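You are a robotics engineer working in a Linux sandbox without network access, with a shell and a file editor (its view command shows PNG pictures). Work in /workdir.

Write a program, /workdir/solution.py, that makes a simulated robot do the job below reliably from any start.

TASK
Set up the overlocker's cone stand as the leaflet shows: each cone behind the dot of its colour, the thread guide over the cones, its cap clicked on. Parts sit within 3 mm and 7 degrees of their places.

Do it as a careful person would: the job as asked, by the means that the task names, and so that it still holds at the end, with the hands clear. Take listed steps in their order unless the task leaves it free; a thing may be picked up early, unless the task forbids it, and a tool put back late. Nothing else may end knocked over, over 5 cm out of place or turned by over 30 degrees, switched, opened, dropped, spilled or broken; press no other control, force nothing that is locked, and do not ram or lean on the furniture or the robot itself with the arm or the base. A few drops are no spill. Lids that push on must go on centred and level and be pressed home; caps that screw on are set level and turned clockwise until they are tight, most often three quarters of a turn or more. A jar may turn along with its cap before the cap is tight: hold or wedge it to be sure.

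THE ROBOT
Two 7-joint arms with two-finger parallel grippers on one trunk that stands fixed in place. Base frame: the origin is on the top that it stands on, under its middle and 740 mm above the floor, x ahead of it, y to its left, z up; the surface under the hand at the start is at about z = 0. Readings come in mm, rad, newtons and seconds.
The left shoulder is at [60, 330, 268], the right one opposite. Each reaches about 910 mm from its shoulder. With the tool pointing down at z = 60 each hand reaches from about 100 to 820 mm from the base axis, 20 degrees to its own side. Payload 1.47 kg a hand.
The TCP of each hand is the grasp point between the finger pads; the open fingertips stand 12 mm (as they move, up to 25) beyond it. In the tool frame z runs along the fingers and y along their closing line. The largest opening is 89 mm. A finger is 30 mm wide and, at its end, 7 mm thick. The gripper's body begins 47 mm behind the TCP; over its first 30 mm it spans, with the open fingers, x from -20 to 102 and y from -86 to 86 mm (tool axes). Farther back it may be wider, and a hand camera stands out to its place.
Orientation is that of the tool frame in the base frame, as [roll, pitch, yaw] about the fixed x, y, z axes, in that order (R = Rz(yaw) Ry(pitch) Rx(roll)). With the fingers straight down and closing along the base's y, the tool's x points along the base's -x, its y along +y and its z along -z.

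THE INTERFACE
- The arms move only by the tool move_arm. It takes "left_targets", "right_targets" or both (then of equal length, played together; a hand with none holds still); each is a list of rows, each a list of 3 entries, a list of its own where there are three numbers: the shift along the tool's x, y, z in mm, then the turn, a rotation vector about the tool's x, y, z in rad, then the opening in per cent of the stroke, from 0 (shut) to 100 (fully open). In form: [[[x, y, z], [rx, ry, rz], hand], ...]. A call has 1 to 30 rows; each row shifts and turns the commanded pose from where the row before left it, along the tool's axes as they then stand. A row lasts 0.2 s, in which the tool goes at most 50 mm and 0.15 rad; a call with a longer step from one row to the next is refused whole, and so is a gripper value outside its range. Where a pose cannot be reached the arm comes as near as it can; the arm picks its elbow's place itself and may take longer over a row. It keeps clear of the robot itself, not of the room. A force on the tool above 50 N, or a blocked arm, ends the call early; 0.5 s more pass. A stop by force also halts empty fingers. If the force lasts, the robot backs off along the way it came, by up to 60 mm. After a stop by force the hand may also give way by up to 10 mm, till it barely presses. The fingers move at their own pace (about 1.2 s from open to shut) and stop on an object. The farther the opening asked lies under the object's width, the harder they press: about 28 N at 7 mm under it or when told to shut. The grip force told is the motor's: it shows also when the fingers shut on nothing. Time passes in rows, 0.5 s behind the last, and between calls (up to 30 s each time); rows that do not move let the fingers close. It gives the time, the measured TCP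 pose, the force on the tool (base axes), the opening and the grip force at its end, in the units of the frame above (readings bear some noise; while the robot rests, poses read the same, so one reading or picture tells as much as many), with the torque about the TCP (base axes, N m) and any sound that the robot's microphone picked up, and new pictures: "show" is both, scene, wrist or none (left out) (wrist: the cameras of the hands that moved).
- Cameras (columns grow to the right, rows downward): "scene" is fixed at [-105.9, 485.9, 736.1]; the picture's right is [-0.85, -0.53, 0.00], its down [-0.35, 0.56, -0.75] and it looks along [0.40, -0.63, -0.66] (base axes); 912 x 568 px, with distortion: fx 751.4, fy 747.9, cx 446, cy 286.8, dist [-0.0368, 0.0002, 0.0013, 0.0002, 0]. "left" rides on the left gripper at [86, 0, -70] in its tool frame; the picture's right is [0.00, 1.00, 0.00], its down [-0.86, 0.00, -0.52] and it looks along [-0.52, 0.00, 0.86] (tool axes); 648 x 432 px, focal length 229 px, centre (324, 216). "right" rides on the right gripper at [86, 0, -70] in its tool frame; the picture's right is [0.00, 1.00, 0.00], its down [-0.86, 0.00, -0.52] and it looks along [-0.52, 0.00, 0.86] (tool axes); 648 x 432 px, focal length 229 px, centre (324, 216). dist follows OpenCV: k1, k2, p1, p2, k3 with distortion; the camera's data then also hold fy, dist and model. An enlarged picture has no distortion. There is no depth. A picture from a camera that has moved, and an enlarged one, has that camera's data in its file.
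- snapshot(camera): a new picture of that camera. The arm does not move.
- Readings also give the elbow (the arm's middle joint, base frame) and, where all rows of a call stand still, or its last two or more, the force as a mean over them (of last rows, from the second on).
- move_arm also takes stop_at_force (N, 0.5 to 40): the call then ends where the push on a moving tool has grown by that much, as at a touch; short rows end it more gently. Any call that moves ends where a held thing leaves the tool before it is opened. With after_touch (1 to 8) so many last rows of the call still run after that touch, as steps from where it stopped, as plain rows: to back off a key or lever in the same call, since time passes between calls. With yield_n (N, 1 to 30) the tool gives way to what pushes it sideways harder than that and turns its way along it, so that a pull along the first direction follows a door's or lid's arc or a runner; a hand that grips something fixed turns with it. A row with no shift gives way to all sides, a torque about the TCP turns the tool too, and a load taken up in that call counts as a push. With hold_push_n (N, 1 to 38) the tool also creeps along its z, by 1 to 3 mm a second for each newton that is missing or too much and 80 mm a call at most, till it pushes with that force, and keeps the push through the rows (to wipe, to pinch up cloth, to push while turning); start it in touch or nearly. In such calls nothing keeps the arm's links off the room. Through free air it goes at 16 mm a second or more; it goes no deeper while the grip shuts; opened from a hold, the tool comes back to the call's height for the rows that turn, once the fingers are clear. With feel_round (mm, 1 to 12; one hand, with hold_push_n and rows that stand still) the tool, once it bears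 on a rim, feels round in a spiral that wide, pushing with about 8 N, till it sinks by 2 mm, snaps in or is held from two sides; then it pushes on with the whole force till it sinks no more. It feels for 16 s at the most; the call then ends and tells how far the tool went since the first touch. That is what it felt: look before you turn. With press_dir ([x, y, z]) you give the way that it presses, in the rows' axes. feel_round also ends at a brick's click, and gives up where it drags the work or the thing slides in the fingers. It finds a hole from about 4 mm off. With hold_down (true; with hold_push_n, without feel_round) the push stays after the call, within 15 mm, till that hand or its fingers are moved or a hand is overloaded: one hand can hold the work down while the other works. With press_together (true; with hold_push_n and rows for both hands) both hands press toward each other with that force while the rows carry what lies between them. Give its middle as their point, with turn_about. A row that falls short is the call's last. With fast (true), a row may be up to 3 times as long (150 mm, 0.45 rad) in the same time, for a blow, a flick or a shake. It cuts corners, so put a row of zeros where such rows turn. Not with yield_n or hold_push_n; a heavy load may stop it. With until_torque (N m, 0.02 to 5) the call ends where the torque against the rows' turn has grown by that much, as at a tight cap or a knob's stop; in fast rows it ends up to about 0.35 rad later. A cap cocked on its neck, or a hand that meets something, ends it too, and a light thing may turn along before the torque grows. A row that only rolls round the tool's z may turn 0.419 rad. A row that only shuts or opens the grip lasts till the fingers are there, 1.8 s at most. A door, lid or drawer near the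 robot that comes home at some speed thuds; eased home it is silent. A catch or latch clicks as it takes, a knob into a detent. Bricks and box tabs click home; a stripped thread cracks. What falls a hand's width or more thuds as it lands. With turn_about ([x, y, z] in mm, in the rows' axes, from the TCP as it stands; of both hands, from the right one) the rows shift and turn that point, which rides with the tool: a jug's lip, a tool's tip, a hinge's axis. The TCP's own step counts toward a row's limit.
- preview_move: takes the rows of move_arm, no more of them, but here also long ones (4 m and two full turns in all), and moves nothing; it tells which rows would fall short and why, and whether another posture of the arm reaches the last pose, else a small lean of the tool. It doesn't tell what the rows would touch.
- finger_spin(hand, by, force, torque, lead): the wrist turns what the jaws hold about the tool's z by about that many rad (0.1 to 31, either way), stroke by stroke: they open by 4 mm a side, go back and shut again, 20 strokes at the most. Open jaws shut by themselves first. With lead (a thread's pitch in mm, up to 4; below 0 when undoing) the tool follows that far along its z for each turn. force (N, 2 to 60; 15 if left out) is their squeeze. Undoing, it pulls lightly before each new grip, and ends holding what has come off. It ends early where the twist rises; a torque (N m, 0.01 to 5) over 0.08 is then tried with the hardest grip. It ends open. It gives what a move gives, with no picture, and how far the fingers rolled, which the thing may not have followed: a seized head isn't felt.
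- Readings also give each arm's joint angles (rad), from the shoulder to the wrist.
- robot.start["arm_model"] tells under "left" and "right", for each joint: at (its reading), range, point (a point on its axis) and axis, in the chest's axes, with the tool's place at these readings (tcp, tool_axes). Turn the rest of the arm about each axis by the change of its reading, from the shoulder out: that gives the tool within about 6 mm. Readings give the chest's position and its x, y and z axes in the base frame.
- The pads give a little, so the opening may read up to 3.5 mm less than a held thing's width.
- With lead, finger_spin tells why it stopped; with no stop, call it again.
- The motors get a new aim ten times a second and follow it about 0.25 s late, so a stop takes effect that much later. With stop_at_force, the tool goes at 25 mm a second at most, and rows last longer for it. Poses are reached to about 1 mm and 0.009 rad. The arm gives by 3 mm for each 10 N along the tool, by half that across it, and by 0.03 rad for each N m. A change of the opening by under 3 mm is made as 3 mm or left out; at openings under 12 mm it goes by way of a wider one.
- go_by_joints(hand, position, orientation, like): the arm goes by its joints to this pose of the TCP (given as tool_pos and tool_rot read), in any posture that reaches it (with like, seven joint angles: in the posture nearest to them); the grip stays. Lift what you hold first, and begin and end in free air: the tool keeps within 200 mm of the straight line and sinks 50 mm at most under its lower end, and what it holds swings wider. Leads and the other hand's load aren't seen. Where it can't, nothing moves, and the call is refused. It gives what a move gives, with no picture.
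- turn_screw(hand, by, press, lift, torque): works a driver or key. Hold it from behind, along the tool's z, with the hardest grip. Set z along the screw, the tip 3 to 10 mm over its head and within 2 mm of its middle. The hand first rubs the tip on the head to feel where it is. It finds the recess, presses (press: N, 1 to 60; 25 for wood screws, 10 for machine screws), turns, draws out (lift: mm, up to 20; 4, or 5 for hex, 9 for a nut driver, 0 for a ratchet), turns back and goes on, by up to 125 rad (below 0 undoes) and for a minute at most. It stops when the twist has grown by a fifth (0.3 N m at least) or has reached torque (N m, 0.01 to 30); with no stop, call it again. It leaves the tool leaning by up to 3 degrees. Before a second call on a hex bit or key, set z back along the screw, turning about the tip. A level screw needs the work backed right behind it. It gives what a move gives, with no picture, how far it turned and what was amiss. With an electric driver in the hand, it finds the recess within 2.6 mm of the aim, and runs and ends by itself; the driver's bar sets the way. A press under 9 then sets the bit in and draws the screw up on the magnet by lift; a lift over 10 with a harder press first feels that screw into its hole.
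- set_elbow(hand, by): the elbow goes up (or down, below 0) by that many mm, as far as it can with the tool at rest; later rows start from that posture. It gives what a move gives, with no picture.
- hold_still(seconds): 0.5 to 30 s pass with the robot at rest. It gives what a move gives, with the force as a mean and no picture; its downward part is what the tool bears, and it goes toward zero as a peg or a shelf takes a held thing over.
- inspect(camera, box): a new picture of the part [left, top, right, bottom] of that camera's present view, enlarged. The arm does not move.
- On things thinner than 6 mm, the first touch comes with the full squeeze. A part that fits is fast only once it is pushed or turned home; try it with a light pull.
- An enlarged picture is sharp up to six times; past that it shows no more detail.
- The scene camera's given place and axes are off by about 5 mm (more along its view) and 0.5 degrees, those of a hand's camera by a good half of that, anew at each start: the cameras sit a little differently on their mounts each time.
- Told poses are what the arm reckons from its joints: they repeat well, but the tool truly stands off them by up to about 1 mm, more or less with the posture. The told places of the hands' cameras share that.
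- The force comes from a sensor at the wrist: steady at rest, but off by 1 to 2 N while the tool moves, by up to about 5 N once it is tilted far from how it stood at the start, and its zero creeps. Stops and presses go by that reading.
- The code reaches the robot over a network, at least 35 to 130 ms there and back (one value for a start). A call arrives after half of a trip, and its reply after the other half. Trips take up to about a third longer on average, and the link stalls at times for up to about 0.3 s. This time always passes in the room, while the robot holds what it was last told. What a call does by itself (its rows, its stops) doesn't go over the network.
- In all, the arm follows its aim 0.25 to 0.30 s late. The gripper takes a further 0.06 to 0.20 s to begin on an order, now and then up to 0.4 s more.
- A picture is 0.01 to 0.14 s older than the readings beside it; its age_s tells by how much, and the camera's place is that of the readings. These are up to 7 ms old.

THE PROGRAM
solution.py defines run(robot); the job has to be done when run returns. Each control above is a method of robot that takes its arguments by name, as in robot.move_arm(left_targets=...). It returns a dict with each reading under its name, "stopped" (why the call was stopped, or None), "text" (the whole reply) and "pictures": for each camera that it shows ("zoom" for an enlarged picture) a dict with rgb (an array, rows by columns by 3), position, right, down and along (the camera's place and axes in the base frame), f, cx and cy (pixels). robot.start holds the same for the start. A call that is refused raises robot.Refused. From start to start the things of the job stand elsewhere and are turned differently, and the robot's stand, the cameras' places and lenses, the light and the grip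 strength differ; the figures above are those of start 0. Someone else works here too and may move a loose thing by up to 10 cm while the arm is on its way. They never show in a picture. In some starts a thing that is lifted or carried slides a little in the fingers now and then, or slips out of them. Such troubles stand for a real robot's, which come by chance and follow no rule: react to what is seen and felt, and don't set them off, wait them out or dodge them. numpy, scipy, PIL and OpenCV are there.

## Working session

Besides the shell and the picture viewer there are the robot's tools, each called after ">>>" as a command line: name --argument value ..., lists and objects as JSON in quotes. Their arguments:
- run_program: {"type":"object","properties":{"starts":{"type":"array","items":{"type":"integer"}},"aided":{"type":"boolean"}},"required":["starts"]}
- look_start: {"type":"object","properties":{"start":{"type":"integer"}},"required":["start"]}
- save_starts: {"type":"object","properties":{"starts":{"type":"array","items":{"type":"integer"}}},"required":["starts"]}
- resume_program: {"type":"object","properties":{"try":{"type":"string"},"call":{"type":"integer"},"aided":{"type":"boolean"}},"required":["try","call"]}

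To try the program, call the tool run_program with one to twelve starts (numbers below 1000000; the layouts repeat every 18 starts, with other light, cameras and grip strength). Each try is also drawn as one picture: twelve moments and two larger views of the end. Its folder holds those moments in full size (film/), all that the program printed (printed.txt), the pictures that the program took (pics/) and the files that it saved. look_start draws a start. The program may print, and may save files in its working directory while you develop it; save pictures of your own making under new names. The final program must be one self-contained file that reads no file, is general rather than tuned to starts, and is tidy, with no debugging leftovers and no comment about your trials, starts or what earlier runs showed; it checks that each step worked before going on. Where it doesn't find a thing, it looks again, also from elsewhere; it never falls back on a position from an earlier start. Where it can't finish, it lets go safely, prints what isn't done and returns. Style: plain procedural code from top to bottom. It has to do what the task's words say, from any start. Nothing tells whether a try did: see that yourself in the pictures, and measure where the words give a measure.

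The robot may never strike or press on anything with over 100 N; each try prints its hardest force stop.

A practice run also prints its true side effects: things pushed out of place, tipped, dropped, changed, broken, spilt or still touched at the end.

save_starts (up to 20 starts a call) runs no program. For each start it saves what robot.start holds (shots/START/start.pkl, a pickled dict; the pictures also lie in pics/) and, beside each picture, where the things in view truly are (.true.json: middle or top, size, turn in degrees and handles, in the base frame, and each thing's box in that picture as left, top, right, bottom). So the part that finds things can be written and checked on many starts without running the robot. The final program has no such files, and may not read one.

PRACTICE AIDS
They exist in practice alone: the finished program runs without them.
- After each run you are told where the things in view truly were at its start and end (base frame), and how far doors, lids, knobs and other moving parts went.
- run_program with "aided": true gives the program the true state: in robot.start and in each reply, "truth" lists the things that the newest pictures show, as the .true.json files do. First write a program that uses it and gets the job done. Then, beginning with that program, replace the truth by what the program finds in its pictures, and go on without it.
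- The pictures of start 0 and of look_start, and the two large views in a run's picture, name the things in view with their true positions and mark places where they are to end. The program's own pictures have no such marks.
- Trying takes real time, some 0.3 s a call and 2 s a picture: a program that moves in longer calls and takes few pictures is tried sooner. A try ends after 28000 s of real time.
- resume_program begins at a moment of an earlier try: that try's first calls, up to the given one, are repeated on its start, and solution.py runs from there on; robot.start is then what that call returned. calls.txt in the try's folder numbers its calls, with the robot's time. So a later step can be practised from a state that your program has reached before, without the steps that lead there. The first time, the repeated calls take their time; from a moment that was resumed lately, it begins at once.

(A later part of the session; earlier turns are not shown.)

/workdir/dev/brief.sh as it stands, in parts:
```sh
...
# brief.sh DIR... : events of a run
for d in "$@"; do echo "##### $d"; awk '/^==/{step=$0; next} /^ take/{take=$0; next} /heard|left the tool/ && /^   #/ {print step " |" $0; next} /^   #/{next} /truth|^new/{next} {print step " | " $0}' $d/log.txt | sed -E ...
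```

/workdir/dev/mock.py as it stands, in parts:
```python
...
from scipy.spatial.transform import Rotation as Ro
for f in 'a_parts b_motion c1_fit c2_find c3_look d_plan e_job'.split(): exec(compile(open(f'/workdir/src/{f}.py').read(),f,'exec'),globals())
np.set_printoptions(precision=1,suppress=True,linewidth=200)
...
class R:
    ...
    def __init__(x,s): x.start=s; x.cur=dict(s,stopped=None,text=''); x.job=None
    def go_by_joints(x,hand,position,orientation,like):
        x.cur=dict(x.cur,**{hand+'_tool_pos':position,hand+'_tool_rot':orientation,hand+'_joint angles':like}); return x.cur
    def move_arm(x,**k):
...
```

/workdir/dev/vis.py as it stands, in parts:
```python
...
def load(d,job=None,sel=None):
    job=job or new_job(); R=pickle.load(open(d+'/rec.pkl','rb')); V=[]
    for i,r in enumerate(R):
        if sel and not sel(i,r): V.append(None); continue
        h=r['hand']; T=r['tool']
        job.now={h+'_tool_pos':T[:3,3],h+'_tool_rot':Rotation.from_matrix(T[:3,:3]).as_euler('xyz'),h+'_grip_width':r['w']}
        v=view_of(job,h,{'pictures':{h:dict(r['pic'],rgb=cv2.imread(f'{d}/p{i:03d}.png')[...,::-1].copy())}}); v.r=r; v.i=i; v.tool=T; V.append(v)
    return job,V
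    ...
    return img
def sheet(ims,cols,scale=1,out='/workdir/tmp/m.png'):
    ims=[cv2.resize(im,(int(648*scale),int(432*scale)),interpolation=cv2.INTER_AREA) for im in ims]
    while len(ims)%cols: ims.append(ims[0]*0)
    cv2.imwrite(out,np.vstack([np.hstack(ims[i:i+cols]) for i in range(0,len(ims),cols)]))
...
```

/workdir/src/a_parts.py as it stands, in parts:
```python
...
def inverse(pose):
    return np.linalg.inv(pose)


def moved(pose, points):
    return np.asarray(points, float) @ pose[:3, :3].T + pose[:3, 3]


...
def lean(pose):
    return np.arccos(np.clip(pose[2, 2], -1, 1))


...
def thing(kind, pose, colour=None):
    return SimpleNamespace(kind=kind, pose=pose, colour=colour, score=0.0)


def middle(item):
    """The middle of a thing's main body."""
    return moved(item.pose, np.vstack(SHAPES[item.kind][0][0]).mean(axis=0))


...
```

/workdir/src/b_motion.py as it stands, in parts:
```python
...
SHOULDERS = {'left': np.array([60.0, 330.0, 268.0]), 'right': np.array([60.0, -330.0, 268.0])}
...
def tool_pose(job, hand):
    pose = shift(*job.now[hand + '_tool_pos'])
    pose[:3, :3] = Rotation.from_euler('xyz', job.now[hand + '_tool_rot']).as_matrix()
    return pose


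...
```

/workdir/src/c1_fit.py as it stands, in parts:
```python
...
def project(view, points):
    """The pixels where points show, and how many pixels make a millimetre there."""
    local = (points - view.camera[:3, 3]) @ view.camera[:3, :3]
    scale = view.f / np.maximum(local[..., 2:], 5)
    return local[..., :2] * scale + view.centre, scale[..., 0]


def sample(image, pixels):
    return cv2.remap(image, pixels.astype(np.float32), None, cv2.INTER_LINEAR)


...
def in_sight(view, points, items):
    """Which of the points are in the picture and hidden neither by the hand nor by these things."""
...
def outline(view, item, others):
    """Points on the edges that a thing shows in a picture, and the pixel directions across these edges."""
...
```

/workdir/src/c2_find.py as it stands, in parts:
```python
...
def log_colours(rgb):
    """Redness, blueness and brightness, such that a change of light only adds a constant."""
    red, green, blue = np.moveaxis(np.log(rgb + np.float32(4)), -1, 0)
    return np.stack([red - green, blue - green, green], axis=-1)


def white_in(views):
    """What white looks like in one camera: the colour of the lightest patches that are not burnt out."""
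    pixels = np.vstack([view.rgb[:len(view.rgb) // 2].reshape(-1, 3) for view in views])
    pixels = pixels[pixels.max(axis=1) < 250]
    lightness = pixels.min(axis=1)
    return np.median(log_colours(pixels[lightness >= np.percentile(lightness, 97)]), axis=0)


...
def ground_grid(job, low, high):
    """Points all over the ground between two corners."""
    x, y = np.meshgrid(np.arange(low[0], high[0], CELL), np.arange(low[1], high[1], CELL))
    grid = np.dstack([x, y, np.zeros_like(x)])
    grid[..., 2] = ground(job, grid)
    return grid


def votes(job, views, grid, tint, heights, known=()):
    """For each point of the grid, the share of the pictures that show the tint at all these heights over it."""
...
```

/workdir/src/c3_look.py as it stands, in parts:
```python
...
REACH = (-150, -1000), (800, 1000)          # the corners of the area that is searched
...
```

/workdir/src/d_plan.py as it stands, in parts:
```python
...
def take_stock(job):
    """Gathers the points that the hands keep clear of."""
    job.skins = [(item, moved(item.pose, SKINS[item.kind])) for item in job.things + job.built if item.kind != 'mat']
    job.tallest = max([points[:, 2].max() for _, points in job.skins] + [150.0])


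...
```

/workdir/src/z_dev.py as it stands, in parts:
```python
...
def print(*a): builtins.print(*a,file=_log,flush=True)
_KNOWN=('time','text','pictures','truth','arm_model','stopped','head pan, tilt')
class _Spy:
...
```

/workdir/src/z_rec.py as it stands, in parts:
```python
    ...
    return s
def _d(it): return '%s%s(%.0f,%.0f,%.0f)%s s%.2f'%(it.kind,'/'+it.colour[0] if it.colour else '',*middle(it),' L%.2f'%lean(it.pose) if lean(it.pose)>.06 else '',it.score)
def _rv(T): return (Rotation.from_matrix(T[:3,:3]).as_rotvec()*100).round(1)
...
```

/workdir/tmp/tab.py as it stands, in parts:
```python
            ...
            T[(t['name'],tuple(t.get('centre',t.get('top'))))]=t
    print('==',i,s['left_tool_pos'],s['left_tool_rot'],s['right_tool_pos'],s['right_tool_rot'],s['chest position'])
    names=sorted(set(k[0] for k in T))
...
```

```bash
cd /workdir && cat > dev/rp.py <<'E'
"""replay harness: job,args,views=replay('runs/021_start48',29)"""
import pickle,glob,os,sys,time,numpy as np,cv2
from types import SimpleNamespace as NS
np.set_printoptions(precision=1,suppress=True,linewidth=200)
for _f in 'a_parts b_motion c1_fit c2_find c3_look d_plan e_job'.split(): exec(compile(open(f'/workdir/src/{_f}.py').read(),_f,'exec'),globals())
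class Ref(Exception): pass
def unpack(r):
    if r and r.get('pictures'): r=dict(r,pictures={k:dict(p,rgb=cv2.imdecode(p['rgb'],1)) for k,p in r['pictures'].items()})
    return r
class Fake:
    Refused=Ref
    def __init__(s,R,start): s.R=list(R); s.start=unpack(start)
    def __getattr__(s,name):
        def f(**k):
            r=s.R.pop(0)
            if r is None: raise Ref()
            return unpack(r)
        return f
VIEWS=[]; _vo=view_of
def view_of(*a): v=_vo(*a); VIEWS.append(v); return v
def path(d,n): return glob.glob(f'/workdir/runs/{d}/v{n:03d}_*.pkl')[0]
def restore(f):
    r=pickle.load(open(f,'rb')); job,a=pickle.loads(r['before']); job.robot=Fake(r['replies'],r['start']); VIEWS.clear()
    if job.built: take_stock(job)
    return r['name'],job,a
def replay(d,n=None):
    name,job,a=restore(path(d,n) if n else d); out=globals()[name](job,*a); return job,a,list(VIEWS),out
def pictures(d,n=None):
    """state before the call and its views, without running it"""
    name,job,a=restore(path(d,n) if n else d); V=[]
    for r in job.robot.R:
        if r and r.get('pictures'):
            r=unpack(r); h=min(SHOULDERS,key=lambda h:np.linalg.norm(np.array(job.now[h+'_tool_pos'])-list(r['pictures'].values())[0]['position'])); V.append(_vo(job,h,r))
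        elif r and 'left_tool_pos' in r: job.now=r
    return job,a,V
def draw(view,items,others=[],img=None,col=(0,255,255)):
    img=view.rgb[...,::-1].copy() if img is None else img
    for it in items:
        p,_=outline(view,it,[o for o in others if o is not it])
        for u in project(view,p)[0]: cv2.circle(img,tuple(int(round(x*16)) for x in u),14,col,-1,cv2.LINE_AA,4)
    return img
def sheet(ims,cols,scale=1,out='/workdir/tmp/m.png'):
    ims=[cv2.resize(im,(int(648*scale),int(432*scale)),interpolation=cv2.INTER_AREA) for im in ims]
    while len(ims)%cols: ims.append(ims[0]*0)
    cv2.imwrite(out,np.vstack([np.hstack(ims[i:i+cols]) for i in range(0,len(ims),cols)]))
def label(im,s): cv2.putText(im,s,(5,26),0,0.9,(255,0,255),2); return im
def ds(it): return '%s%s(%.0f,%.0f,%.0f)%s s%.2f'%(it.kind,'/'+it.colour[0] if it.colour else '',*middle(it),' L%.2f'%lean(it.pose) if lean(it.pose)>.06 else '',it.score)
def rv(T): return (Rotation.from_matrix(T[:3,:3]).as_rotvec()*100).round(1)
E
for s in 48 49 51 52 53 43; do echo "## $s"; head -3 runs/021_start$s/log.txt | grep -o 'xxx'; grep get_bearings runs/021_start$s/log.txt | sed -E 's/ +/ /g; s/.*\+guide/guide/; s/array//g' | cut -c1-900;  done; cat > tmp/a.py <<'E'
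exec(open('dev/rp.py').read())
ims=[]
for d,n in (('021_start48',24),('021_start48',29)):
    job,a,V,_=replay(d,n); p=a[0]; h=thing('felt',tool_pose(job,p.hand)@inverse(p.grip)); ims.append(draw(V[0],[h]))
    job,a,V,_=replay(d,n+1); ims.append(draw(V[0],[job.plate]+list(job.fitted.values()),job.built))
    job,a,V,_=replay(d,n+2); ims.append(draw(V[0],[a[1]]))
sheet(ims,3,.8)
E
python3 tmp/a.py
```

```text
## 48
guide(388,-202,27) s0.54 +felt(265,-499,14) s0.68 +felt(349,-545,14) s0.64 +felt(137,-589,6) s0.63 +thick mast(749,-509,9) L1.60 s0.35 +thin mast(358,-356,52) s0.50 +pin(233,16,59) s0.58 +pin(233,68,59) s0.56 +pin(233,120,59) s0.48 +pin(232,171,59) s0.44 +cap(423,-593,22) s0.51 BUILT mat(332,-202,4) s0.60 plate(249,-201,20) s0.49 rack(233,94,20) s0.59 block(358,-357,22) s0.61 block(687,-626,12) s0.25 ('red', 'blue', 'green', 'yellow') {'left': ([-0.5, 2.2, 4.9]), 'right': ([-1.4, -0.5, -1.7])}
## 49
guide(386,-200,27) s0.46 +felt(118,-594,4) s0.61 +felt(319,-479,13) s0.59 +felt(275,-583,13) s0.55 +felt(100,-436,5) s0.51 +thick mast(406,-35,76) s0.42 +thin mast(358,-353,51) s0.38 +pin(231,120,59) s0.56 +pin(232,17,59) s0.55 +pin(232,68,59) s0.54 +pin(231,173,60) s0.51 +cap(425,-590,21) s0.48 BUILT mat(331,-199,4) s0.50 plate(249,-200,20) s0.59 rack(231,95,19) s0.52 block(358,-354,21) s0.47 block(408,-34,21) s0.20 ('red', 'blue', 'green', 'yellow') {'left': ([ 1.4, 0. , -4.4]), 'right': ([-0.1, -0.5, 4.4])}
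## 51
guide(387,-149,28) s0.61 +felt(272,-536,13) s0.68 +felt(332,-452,13) s0.67 +felt(241,-365,14) s0.54 +felt(39,-470,5) s0.41 +thick mast(407,16,77) s0.50 +thin mast(358,-303,52) s0.53 +pin(233,119,60) s0.50 +pin(232,174,58) s0.46 +pin(232,67,59) s0.46 +pin(231,223,60) s0.39 +cap(426,-539,21) s0.58 BUILT mat(332,-149,4) s0.60 plate(249,-150,21) s0.57 rack(232,147,19) s0.55 block(358,-304,22) s0.65 block(408,18,21) s0.24 ('red', 'blue', 'green', 'yellow') {'left': ([-2. , -2.7, -2.7]), 'right': ([ 0.9, -0.8, -1.5])}
## 52
guide(387,-49,30) s0.55 +felt(334,-353,13) s0.56 +felt(214,-440,13) s0.53 +felt(210,-353,8) s0.49 +felt(267,-259,10) L0.06 s0.48 +thick mast(409,114,76) s0.33 +thin mast(357,-202,52) s0.45 +pin(234,167,58) s0.52 +pin(232,271,58) s0.47 +pin(233,327,59) s0.44 +pin(233,219,58) s0.38 +cap(437,-454,21) s0.53 BUILT mat(333,-44,4) s0.52 plate(250,-49,19) s0.53 rack(234,246,19) s0.43 block(358,-204,21) s0.35 block(410,114,21) s0.16 ('red', 'blue', 'green', 'yellow') {'left': ([ 0.3, -0.5, -1.1]), 'right': ([ 0.3, 0.1, -1.3])}
## 53
guide(387,-198,28) s0.56 +felt(246,-546,13) s0.61 +felt(183,-414,11) L0.28 s0.58 +felt(332,-502,13) s0.58 +felt(120,-596,4) s0.55 +thick mast(406,-33,76) s0.52 +thin mast(357,-354,52) s0.46 +pin(231,70,59) s0.52 +pin(231,17,59) s0.50 +pin(231,173,59) s0.49 +pin(231,123,59) s0.45 +cap(410,-581,21) s0.55 BUILT mat(331,-196,4) s0.57 plate(249,-199,20) s0.38 rack(231,98,20) s0.55 block(357,-355,21) s0.57 block(404,-31,21) s0.22 ('red', 'blue', 'green', 'yellow') {'left': ([ 2.1, 1.9, -3.4]), 'right': ([-0.9, -0.7, 7.8])}
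## 43
guide(386,-199,28) s0.52 +felt(325,-489,13) s0.57 +felt(175,-621,8) L0.21 s0.57 +felt(144,-524,-1) s0.55 +felt(177,-423,10) L0.20 s0.54 +thick mast(405,-35,76) s0.45 +thin mast(358,-353,51) s0.42 +pin(388,-124,12) L1.57 s0.53 +cap(430,-644,12) L1.57 s0.46 BUILT mat(332,-200,4) s0.50 plate(249,-200,20) s0.48 block(358,-354,21) s0.48 block(407,-34,20) s0.24 ('red', 'blue', 'green', 'yellow') {'left': ([ 2.2, -1.2, -2. ]), 'right': ([0.2, 0.7, 2.4])}
```

View /workdir/tmp/m.png

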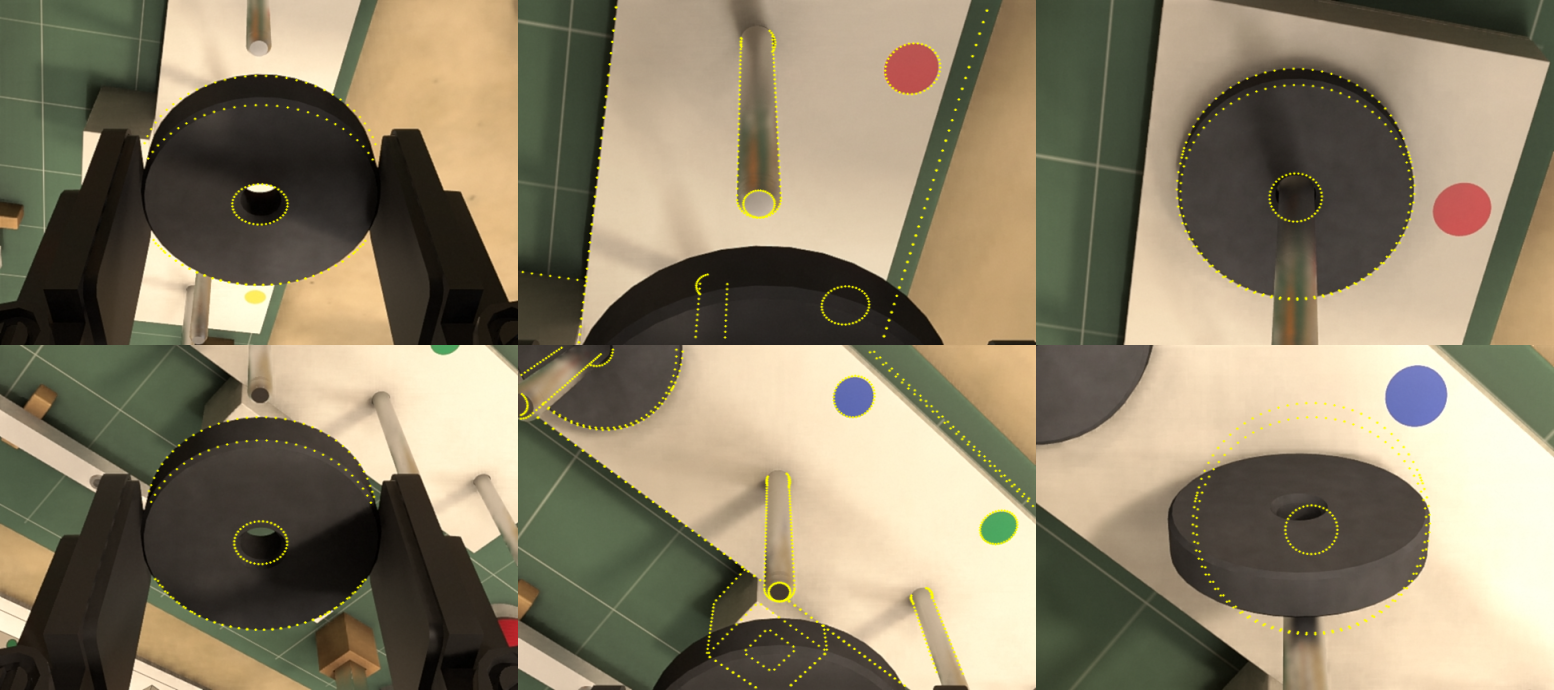

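```bash
cd /workdir && cat > tmp/a.py <<'E'
exec(open('dev/rp.py').read())
ims=[]
for d,n in (('021_start48',24),('021_start52',24)):
    n=int(os.path.basename(sorted(f for f in glob.glob(f'runs/{d}/v*_measure_grip.pkl') if restore(f)[2][0].item.kind=='felt')[0])[1:4])
    job,a,V=pictures(d,n); p=a[0]; h=thing('felt',tool_pose(job,p.hand)@inverse(p.grip)); v=V[0]
    im=(255*(v.rgb[...,::-1]/255.)**.45).astype(np.uint8); ims+= [im.copy(),draw(v,[h],img=im)]; print(job.now[p.hand+'_grip_width'])
sheet(ims,2,1.2)
E
python3 tmp/a.py; for s in 48 49 52 53; do awk '/^==/{k=$2} k=="felt" && /measure_grip|sits/' runs/021_start$s/log.txt | sed -E 's/ +/ /g' | cut -c1-100 | head -8; echo; done
```

```text
50.4
50.0
 v024 measure_grip [0s] d [ 1.3 -0. -2. ] r [-0. 0.7 0. ] s0.58
 v026 sits [0s] felt(258,-316,38) s0.73 d [ 0. 1.1 -0.1] r [ 0.4 -0.4 -0.1] True
 v029 measure_grip [0s] d [ 2.4 -0. -7. ] r [-0.1 11.3 0. ] s0.55
 v031 sits [0s] felt(255,-238,37) s0.13 d [-2.4 1.5 0. ] r [-0. 0. 0.] False
 v035 measure_grip [0s] d [ 2.5 0.1 -7.1] r [ 0.1 10.9 -0.1] s0.50
 v037 sits [0s] felt(260,-239,37) s0.37 d [1.5 1.2 0. ] r [-0.3 -0.2 0. ] False
 v041 measure_grip [0s] d [ 2.2 0. -3.2] r [-0. 0.3 -0. ] s0.38
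 v044 measure_grip [0s] d [ 1.8 0.1 -7.8] r [-1.1 10.8 -0.1] s0.51

 v024 measure_grip [0s] d [ 0.9 -0.3 -2.4] r [-0. 1.3 0. ] s0.56
 v026 sits [0s] felt(258,-314,35) s0.71 d [ 0.5 -0.5 0.1] r [ 0.3 -0. -0.1] True
 v029 measure_grip [0s] d [ 1.2 0.1 -1.1] r [-0. 0.8 0. ] s0.55
 v031 sits [0s] felt(257,-238,36) s0.70 d [-0.3 -1. -0. ] r [-0.5 0.2 0.1] True
 v034 measure_grip [0s] d [ 2.8 -0.2 -7.3] r [ 0. 11.7 -0.1] s0.51
 v036 sits [0s] felt(257,-158,36) s0.16 d [0. 2.5 0. ] r [-0. 0. 0.] False
 v040 measure_grip [0s] d [ 4.4 -0.1 -8.6] r [ 0.5 5. -0.4] s0.53
 v046 measure_grip [0s] d [ 2.2 -0.4 -7.6] r [1.1 7.3 0.1] s0.55

 v024 measure_grip [0s] d [ 1.7 -0.3 -0.8] r [ 0. -0. 0.] s0.58
 v026 sits [0s] felt(258,-164,35) s0.73 d [ 0.6 -0.2 0.1] r [0.5 0.1 0.1] True
 v029 measure_grip [0s] d [ 1.6 -0.4 -9.1] r [ 0.5 14.2 0.1] s0.52
 v031 sits [0s] felt(258,-87,35) s0.12 d [0.3 0. 0. ] r [0. 0.2 0. ] False

 v024 measure_grip [0s] d [ 0.4 -0.1 -1.8] r [-0. 0.2 0. ] s0.55
 v026 sits [0s] felt(257,-314,36) s0.73 d [-0.5 -0.5 -0. ] r [-0. -0.1 -0.1] True
 v029 measure_grip [0s] d [ 2.3 -0.2 -6.6] r [-0.2 10.4 -0.1] s0.53
 v031 sits [0s] felt(255,-239,36) s0.09 d [-2. -1. 0.] r [-0.1 0.2 -0. ] False
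 v039 measure_grip [0s] d [ 5.1 0.3 -9.7] r [ 0.9 10.5 -0.1] s0.53
 v047 measure_grip [0s] d [ 2.4 -0.1 -8. ] r [-0.6 12.8 -0.1] s0.48
 v049 sits [0s] felt(255,-238,36) s0.15 d [-2.7 0.1 -0. ] r [-0.1 -0.2 -0. ] False
 v053 measure_grip [0s] d [ 1.1 -0.1 -2.3] r [ 0. 0.8 -0. ] s0.56
```

View /workdir/tmp/m.png

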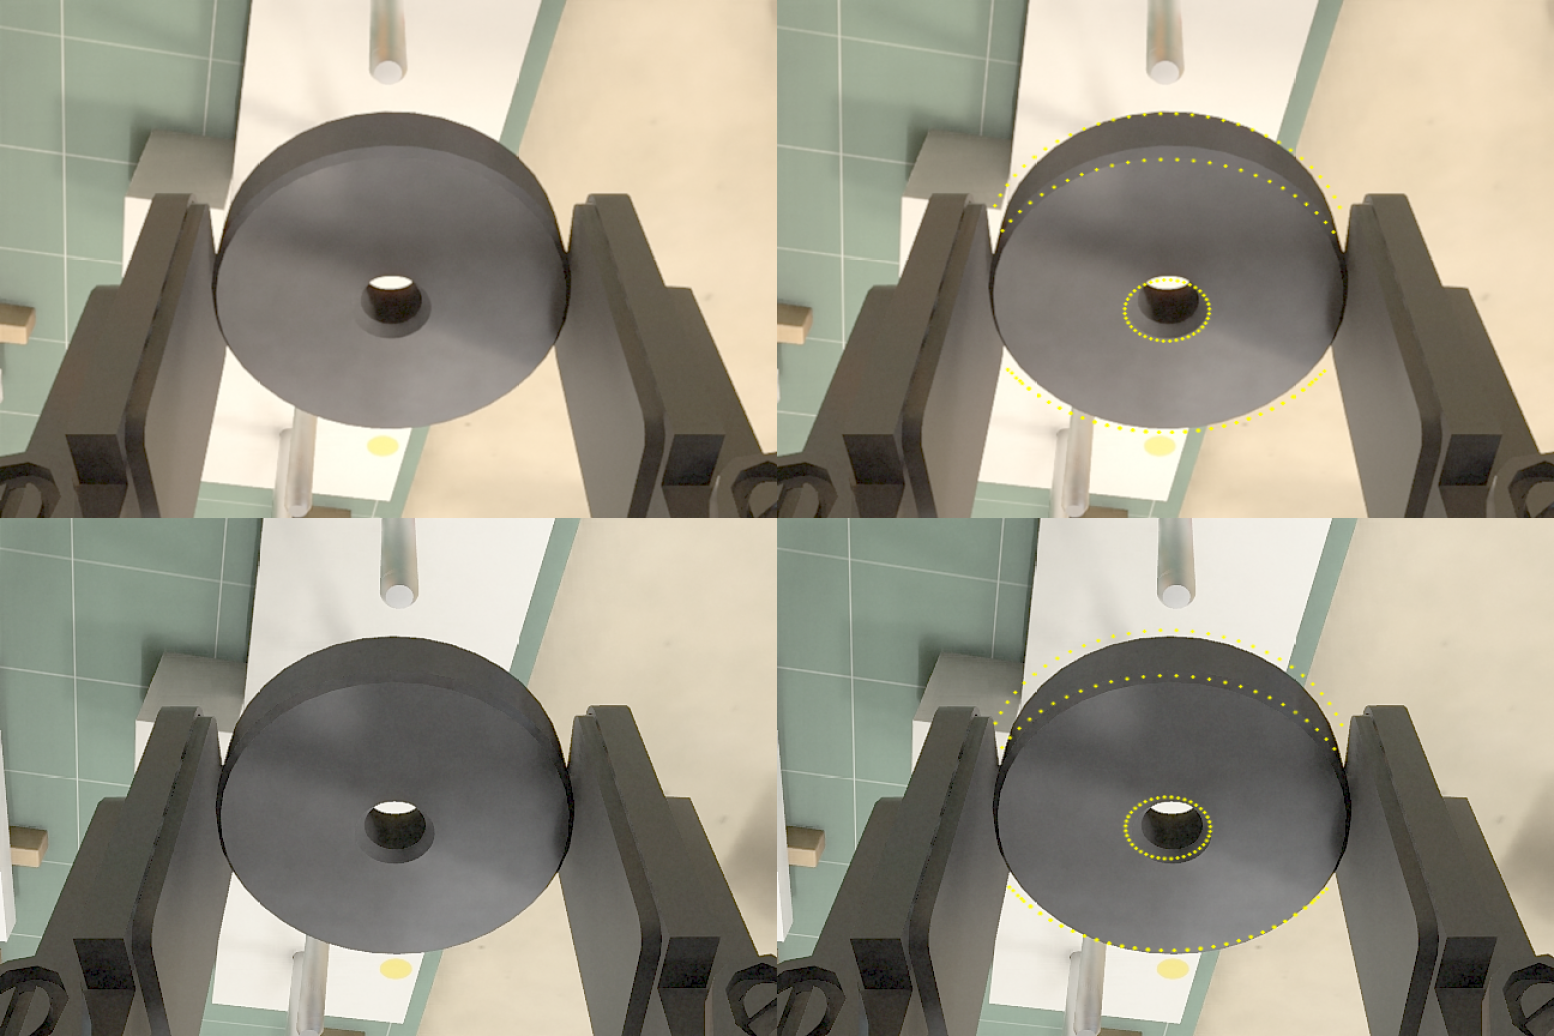

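```bash
cd /workdir && cat > tmp/a.py <<'E'
exec(open('dev/rp.py').read())
job,a,V,_=replay('021_start43',1)
print(job.whites,job.table)
ims=[draw(v,job.built+job.things,job.built) for v in V[2:7]]
g=ground_grid(job,*REACH); W=V[2:7]
m=np.dstack([votes(job,W,g,'table',[0]),votes(job,W,g,'olive',[0]),votes(job,W,g,'wood',[0])]); ims.append((np.rot90(m)*255).astype(np.uint8).copy())
sheet(ims,3,.8)
E
python3 tmp/a.py
```

```text
{'left': array([ 0.1, -0.2,  5.3], dtype=float32), 'right': array([ 0. , -0.1,  5.5], dtype=float32)} [[ -63.  -19.]
 [ -63. -793.]
 [ 642. -793.]
 [ 642.  -19.]]
```

View /workdir/tmp/m.png

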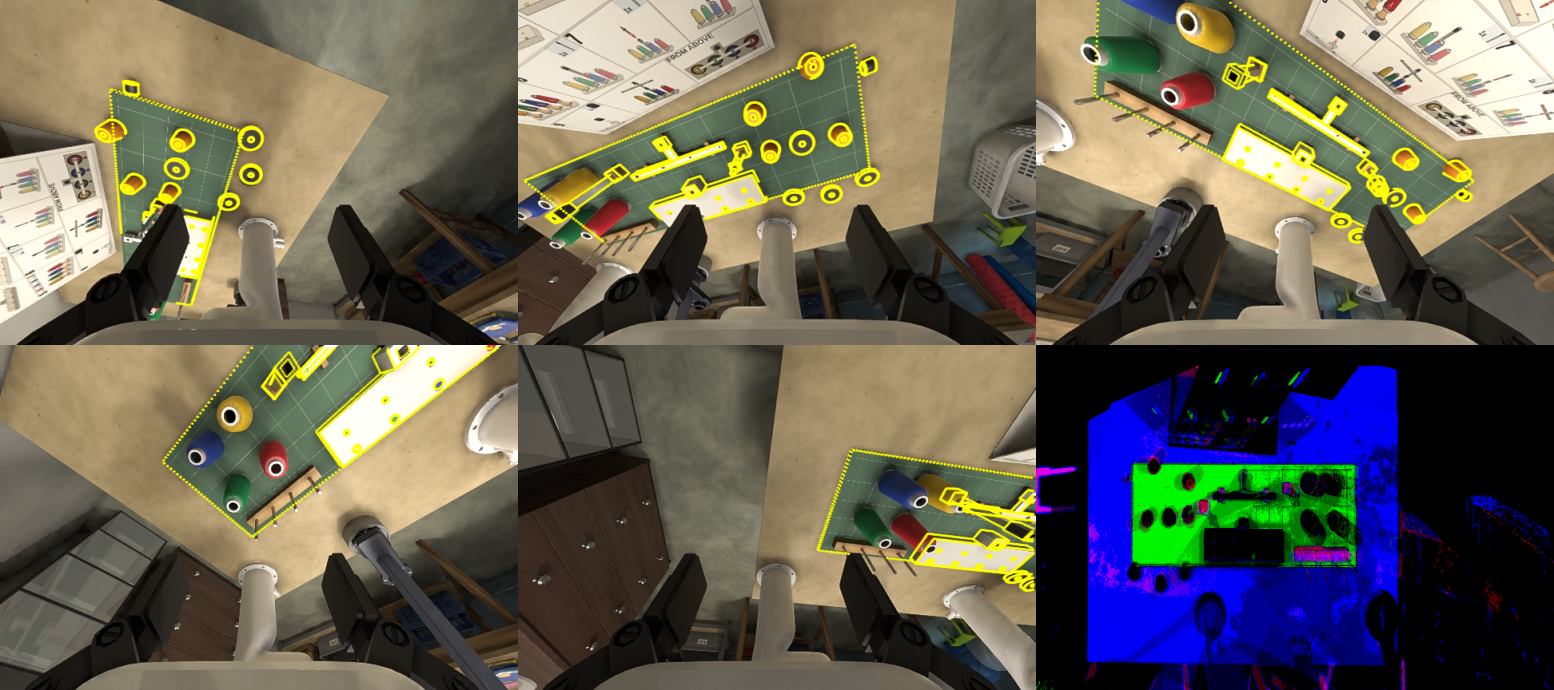

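```bash
cd /workdir && cat > tmp/a.py <<'E'
exec(open('dev/rp.py').read())
np.set_printoptions(precision=2)
def med(job,views,pts):
    return np.median(np.vstack([sample(log_colours(v.rgb),project(v,pts)[0][None])[0][in_sight(v,pts,[])] for v in views]),axis=0)
for d in sorted(glob.glob('runs/021_*')):
    d=d[5:]; j0,a,V=pictures(d,1); job,_,_=pictures(d,2)
    for h in SHOULDERS:
        W=[v for v in V if v.hand==h]; w=white_in(W)
        mp=moved(job.mat.pose,[[x,y,9] for x in np.linspace(-130,130,14) for y in np.linspace(-420,420,40)])
        pp=moved(job.plate.pose,[[x,y,22] for x in (-25,-15,15,25) for y in np.linspace(-140,140,40)])
        tp=moved(job.mat.pose,[[x,y,0] for x in (-200,-180,-160) for y in np.linspace(-420,420,40)])
        print(d,h[0],'old',job.whites[h]-w,'w',w,'plate',med(job,W,pp)-w,'mat',med(job,W,mp)-w,'table',med(job,W,tp)-w)
E
python3 tmp/a.py
```

```text
021_start43 l old [ 0.08 -0.15 -0.14] w [ 0.03 -0.08  5.47] plate [ 0.   -0.01 -0.04] mat [-0.19 -0.14 -0.82] table [ 0.1  -0.2  -0.39]
021_start43 r old [-0.    0.01  0.  ] w [ 0.04 -0.08  5.47] plate [ 0.01 -0.03 -0.08] mat [-0.2  -0.14 -0.75] table [ 0.09 -0.2  -0.33]
021_start48 l old [-0.01  0.    0.02] w [ 0.04 -0.1   5.47] plate [ 0.01 -0.02 -0.04] mat [-0.15 -0.15 -0.86] table [ 0.13 -0.22 -0.38]
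021_start48 r old [-0.02  0.01 -0.01] w [ 0.09 -0.13  5.42] plate [ 0.   -0.02  0.04] mat [-0.19 -0.14 -0.69] table [ 0.1  -0.21 -0.24]
021_start49 l old [ 0.01 -0.01 -0.03] w [ 0.   -0.03  5.5 ] plate [ 0.01 -0.01 -0.02] mat [-0.19 -0.13 -0.83] table [ 0.1  -0.2  -0.45]
021_start49 r old [-0.    0.   -0.02] w [ 0.05 -0.04  5.45] plate [ 0.01 -0.02 -0.1 ] mat [-0.19 -0.12 -0.83] table [ 0.09 -0.2  -0.46]
021_start51 l old [ 0.01 -0.01  0.03] w [ 0.06 -0.11  5.43] plate [ 0.01 -0.02 -0.06] mat [-0.17 -0.14 -0.89] table [ 0.11 -0.22 -0.41]
021_start51 r old [-0.  0.  0.] w [ 0.08 -0.09  5.43] plate [ 0.01 -0.02 -0.07] mat [-0.21 -0.13 -0.78] table [ 0.09 -0.2  -0.32]
021_start52 l old [ 0.    0.01 -0.14] w [ 0.   -0.06  5.47] plate [ 0.01 -0.02 -0.12] mat [-0.2  -0.14 -0.86] table [ 0.09 -0.2  -0.4 ]
021_start52 r old [ 0.   -0.01  0.01] w [ 0.03 -0.07  5.42] plate [ 0.01 -0.03 -0.16] mat [-0.22 -0.14 -0.83] table [ 0.09 -0.2  -0.35]
021_start53 l old [-0.    0.    0.01] w [ 0.03 -0.09  5.48] plate [ 0.   -0.01  0.01] mat [-0.19 -0.13 -0.82] table [ 0.09 -0.2  -0.49]
021_start53 r old [-0.    0.01 -0.03] w [ 0.05 -0.11  5.45] plate [ 0.01 -0.03 -0.08] mat [-0.2  -0.14 -0.85] table [ 0.09 -0.22 -0.53]
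```

```bash
cd /workdir && for s in 51 53; do echo "#### $s"; grep -v '^   #' runs/021_start$s/log.txt | sed -E 's/ +/ /g' | grep -B3 -A16 -m1 -E '^pin [0-9]:' | cut -c1-250; done; grep -B12 -m1 -E '^pin [0-9]:' runs/021_start51/log.txt | sed -E 's/ +/ /g' | cut -c1-200
```

```text
#### 51
 v005 measure_seat [0s] d [-1.3 -0.1 -0. ] r [-0. 0. 0.1] s['0.75']
 v006 measure_grip [0s] d [ 1.2 -0.3 0.2] r [-0. -0.4 0. ] s0.45
 v007 measure_seat [0s] d [ 0.6 -0. -0. ] r [-0. 0. 0.] s['0.53']
pin 1: it does not go into its seat
 v008 measure_grip [0s] d [-4.4 0.2 1.7] r [ 0.3 -16.9 -0.1] s0.45
 v009 measure_seat [0s] d [-0.5 0. -0. ] r [-0. -0. -0.] s['0.59']
 v010 sits [0s] pin(257,-264,63) s0.68 d [0.2 0.2 0. ] r [-0.4 -0.3 -0. ] True
== pin 1 real 271 cpu 41
 take pin(233,119,60) s0.50 left cost 11 flip False put toollean 0.00 pitch -0.00
 v011 look_again [0s] -felt(39,-470,5) s0.41
 v012 measure_loose [0s] pin(233,119,60) s0.80 d [-0.6 0.2 0. ] r [-0.1 0.2 0. ] True
 v013 measure_grip [0s] d [ 0.4 -0.8 -0.7] r [ 0.1 -0.5 0. ] s0.68
 v014 measure_seat [0s] d [ 1.6 0.8 -0. ] r [-0. -0. -0.1] s['0.70']
 v015 sits [0s] pin(259,-188,64) s0.72 d [ 0.2 -1.2 -0. ] r [-0.2 0.1 0. ] True
== pin 2 real 318 cpu 42
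 take pin(232,174,58) s0.46 left cost 9 flip False put toollean 0.01 pitch -0.00
 v016 look_again [1s] 
 v017 measure_loose [0s] pin(233,171,58) s0.80 d [ 1. -2.7 0.1] r [-0.3 -0.4 0. ] True
 v018 measure_grip [0s] d [-1.1 -0.6 1.2] r [ 0.1 0.7 -0. ] s0.71
 v019 measure_seat [0s] d [ 0.1 0.3 -0.1] r [-0. 0. -0.1] s['0.72']
#### 53
 v007 measure_seat [0s] d [ 0.6 -0. -0. ] r [-0. 0. 0.] s['0.53']
 #88 153s r m [ 251.1 -259.8 123.1] F [-0.3 0.4 -0.5] w 8.1 27.5 
 #89 156s r m [ 251.5 -259.7 112. ] F [-0.8 0.6 1.3] w 8.1 28.1 [5] 
 #90 157s r m [ 251.7 -259.6 112. ] F [-0.4 0.8 0.6] w 8.1 28.2 [5] stopped in row 2 (right hand): touch; the 
 #91 158s r m [ 251.7 -259.2 111.9] F [ 0.4 -0.6 8.5] w 8.1 27.7 [10, 2] 
 #92 159s r m [ 251.9 -259.3 112.2] F [-0.1 0.1 0. ] w 8.1 28.4 [5] stopped in row 2 (right hand): touch; the 
 #93 161s r m [ 251.9 -259.2 112. ] F [-0.4 0.1 8.4] w 8.1 27.9 [10, 2] 
 #94 162s r m [ 251.8 -258.9 112.2] F [-0.2 0.4 0.8] w 8.1 27.7 [5] stopped in row 2 (right hand): touch; the 
 #95 163s r m [ 251.2 -258.5 111.9] F [ 0.5 -0.8 8.2] w 8.1 28.0 [10, 2] 
 #96 164s r m [ 251.2 -258.4 112. ] F [-0.3 0.3 0.8] w 8.1 27.6 [5] stopped in row 2 (right hand): touch; the 
 #97 166s r m [ 250.9 -258.1 111.9] F [ 0.5 -0.6 8.6] w 8.1 27.9 [10, 2] 
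 #98 166s r m [ 250.5 -258.4 136.3] F [-0.4 0.2 -0.8] w 8.1 28.2 
pin 1: it does not go into its seat
```

```bash
cd /workdir && sed -E 's/ +/ /g' runs/021_start51/log.txt | awk '/v002/,/v007/' | cut -c1-190; grep -v '^   #' runs/021_start51/log.txt | sed -E 's/ +/ /g' | awk '/== pin 3/,0' | cut -c1-200 | head -30; echo ==== 53;  grep -v '^   #' runs/021_start53/log.txt | sed -E 's/ +/ /g' | awk '/== pin 0/,/== felt 1/' | cut -c1-160 | grep -v look_again
```

```text
 v002 look_again [0s] 
 #60 121s r m [231.3 67. 183.8] F [-0.3 0. -0.5] w 30.7 1.0 
 v003 measure_loose [0s] pin(232,68,59) s0.69 d [0.4 0.5 0. ] r [-0. -0.1 -0. ] True
 #62 122s r m [231.8 67.8 146.3] F [-0.3 0.2 -0.3] w 29.9 0.0 
 #63 126s r m [232.4 67.6 89.5] F [-0.1 0.2 -0.4] w 29.9 0.1 [6] 
 #64 127s r m [232.2 67.7 89.5] F [-0.5 0.1 -0.1] w 8.1 28.1 
 #65 129s r m [231.9 67.8 118.4] F [-0.2 0.1 -1. ] w 8.1 28.1 [12] 
 #66 130s r m [231.4 67.2 309.9] F [-0.4 -0.1 -0.9] w 8.1 27.2 
#67 REFUSED go_by_joints it found no way there; nothing moved [ 258.4 -264. 310.1]
 #68 132s r J [231.8 67.8 310.1] F [-0.3 -0.1 -1. ] w 8.1 27.7 [ 1.2 0.4 0.1 1.3 2.9 -1.5 -0.2] 
 #69 134s r J [ 258.6 -264.2 310.2] F [-0.4 0. -0.5] w 8.1 27.8 [ 0.6 -0.4 -0. 2.2 2.9 -1.4 1.3] 
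 #70 136s r J [ 258.5 -263.7 310.4] F [-0.2 0.1 -0.6] w 8.1 27.4 [ 0.6 -0.4 -0.2 2.2 3.1 -1.3 1.1] 
 #71 137s r m [ 258. -264.2 142.1] F [-0.2 0.3 -0.7] w 8.1 28.1 
 v004 measure_grip [0s] d [ 6.3 0.1 -4.5] r [ 0. 14.8 -0. ] s0.50
 v005 measure_seat [0s] d [-1.3 -0.1 -0. ] r [-0. 0. 0.1] s['0.75']
 #74 138s r m [ 252.7 -259.9 123.6] F [-0.5 0.2 -0.6] w 8.1 28.1 
 #75 141s r m [ 252.4 -260.1 112.5] F [-0.1 0.5 0.7] w 8.1 27.5 [5] 
 #76 142s r m [ 252.4 -260.1 112.5] F [-0.5 0.3 0.5] w 8.1 28.0 [5] stopped in row 2 (right hand): touch; the 
 #77 143s r m [ 252.8 -259.6 112.4] F [-0.9 -1.2 9.2] w 8.1 27.8 [10, 2] 
 #78 144s r m [ 252.6 -260. 112.4] F [-0.1 0.3 -0.5] w 8.1 27.8 [5] stopped in row 2 (right hand): touch; the 
 #79 146s r m [ 252.6 -259.7 111.9] F [ 0.3 -1.1 9.1] w 8.1 27.9 [10, 2] 
 #80 147s r m [ 252.7 -259.5 112. ] F [-0.1 0.4 0.7] w 8.1 28.0 [5] stopped in row 2 (right hand): touch; the 
 #81 148s r m [ 252.2 -259.7 111.9] F [ 0.1 -0.8 8.9] w 8.1 27.7 [10, 2] 
 #82 149s r m [ 252.4 -259.6 112. ] F [0. 0.1 1. ] w 8.1 27.3 [5] stopped in row 2 (right hand): touch; the 
 #83 150s r m [ 251.7 -258.9 111.9] F [-0.6 -1.1 9.3] w 8.1 28.3 [10, 2] 
 #84 151s r m [ 251.2 -259. 136.8] F [-0.4 0.4 -1. ] w 8.1 27.8 
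 #85 152s r m [ 251.9 -260.4 146.4] F [-0.4 0.4 -1.1] w 8.1 27.8 
 v006 measure_grip [0s] d [ 1.2 -0.3 0.2] r [-0. -0.4 0. ] s0.45
 v007 measure_seat [0s] d [ 0.6 -0. -0. ] r [-0. 0. 0.] s['0.53']
== pin 3 real 364 cpu 43
 take pin(231,223,60) s0.39 left cost 11 flip True put toollean 0.01 pitch -0.00
 v021 look_again [1s] 
 v022 measure_loose [0s] pin(234,224,60) s0.66 d [ 2.9 0.8 -0. ] r [-0.7 -0.2 0. ] True
 take pin(234,224,60) s0.66 left cost 6 flip True put toollean 0.01 pitch -0.00
 v023 look_again [0s] -cap(426,-539,21) s0.58
 v024 measure_loose [0s] pin(233,223,60) s0.65 d [-0.4 -0.6 0. ] r [-0.3 0.4 0. ] True
#177 REFUSED go_by_joints it found no way there; nothing moved [257.8 -35.1 310.1]
 v025 measure_grip [0s] d [ 7.2 -0.2 -0.8] r [ 0.5 -48.6 -0.1] s0.33
 v026 measure_seat [0s] d [ 0.5 -0.7 -0. ] r [-0. 0. -0.1] s['0.56']
 v027 sits [0s] pin(261,-38,64) s0.30 d [ 2.7 -2.5 0. ] r [ 0.5 0.9 -0. ] False
pin 4: it does not sit in its place
 v028 look_around [10s] +felt(-19,-14,4) L0.47 s0.36 +pin(8,-318,14) L1.55 s0.43
 v029 survey [4s] +cap(316,-155,6) L0.22 s0.71
 v030 survey [1s] 
 v031 survey [5s] -cap(316,-155,6) L0.22 s0.71 +cap(313,-145,9) L2.82 s0.58
 v032 survey [1s] 
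Not done: pin 4, felt 1, felt 2, felt 3, felt 4, holder 1, holder 2, holder 3, holder 4, cone 1, cone 2, cone 3, cone 4, thick mast 1, thin mast 1, guide 1, cap 1
==== 53
== pin 0 real 144 cpu 37
 take pin(231,17,59) s0.50 right cost 11 flip True put toollean 0.00 pitch -0.00
 v003 measure_loose [0s] pin(232,17,59) s0.75 d [-0.5 -0.3 0.1] r [-0.1 0.4 0. ] True
#67 REFUSED go_by_joints it found no way there; nothing moved [ 257.8 -313.2 309.9]
 v004 measure_grip [0s] d [-1. -0. -8.4] r [-0.1 -0.2 -0. ] s0.66
 v005 measure_seat [0s] d [-1. -0.8 -0.1] r [ 0. 0. -0.] s['0.76']
 v006 sits [0s] pin(257,-314,63) s0.69 d [-0.1 0.1 -0. ] r [-0. 0.2 0. ] True
== pin 1 real 201 cpu 38
 take pin(231,70,59) s0.52 right cost 8 flip True put toollean 0.00 pitch -0.00
 v008 measure_loose [0s] pin(232,69,59) s0.70 d [-1. 0.3 0. ] r [0. 0.5 0. ] True
#92 REFUSED go_by_joints it found no way there; nothing moved [ 256.6 -237.9 309.9]
 v009 measure_grip [0s] d [-0.3 -0.5 0.4] r [ 0. 0.3 -0. ] s0.74
 v010 measure_seat [0s] d [-0.1 -0. -0.1] r [-0. -0. -0.1] s['0.72']
 v011 sits [0s] pin(257,-238,63) s0.70 d [ 0.8 0. -0. ] r [ 0.2 0.1 -0. ] True
== pin 2 real 233 cpu 39
 take pin(231,123,59) s0.45 right cost 10 flip False put toollean 0.00 pitch -0.00
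 v013 measure_loose [0s] pin(232,122,59) s0.72 d [-0.5 1.9 -0. ] r [-0. -0.2 -0. ] True
 v014 measure_grip [0s] d [0.5 0.2 0.7] r [-0.1 -0.1 -0. ] s0.67
 v015 measure_seat [0s] d [0.3 0.2 0.1] r [ 0. -0. 0.1] s['0.83']
 v016 sits [0s] pin(257,-162,63) s0.71 d [ 0.2 0.1 -0. ] r [ 0.2 0.3 -0. ] True
== pin 3 real 270 cpu 40
 take pin(231,173,59) s0.49 right cost 4 flip False put toollean 0.01 pitch -0.00
 v018 measure_loose [0s] pin(232,174,59) s0.69 d [-1.2 -0.2 0.1] r [0.7 0.1 0. ] True
 v019 measure_grip [0s] d [-0.5 0. 0.6] r [-0.1 -0.1 -0. ] s0.67
 v020 measure_seat [0s] d [ 0.3 -0. -0. ] r [ 0. -0. 0.1] s['0.60']
 v021 sits [0s] pin(257,-86,63) s0.74 d [ 0.1 0. -0. ] r [ 0.6 0.3 -0. ] True
== felt 0 real 304 cpu 40
 take felt(120,-596,4) s0.55 right cost 11 flip True put toollean 0.01 pitch -0.00
 v023 measure_loose [0s] felt(120,-595,5) s0.65 d [-0.2 0.4 0.5] r [-0.2 -0.1 0. ] True
 v024 measure_grip [0s] d [ 0.4 -0.1 -1.8] r [-0. 0.2 0. ] s0.55
 v025 measure_seat [0s] d [-0.7 -0.1 -0. ] r [ 0.3 0. -0.1] s['0.67', '0.60']
 v026 sits [0s] felt(257,-314,36) s0.73 d [-0.5 -0.5 -0. ] r [-0. -0.1 -0.1] True
== felt 1 real 361 cpu 41
```

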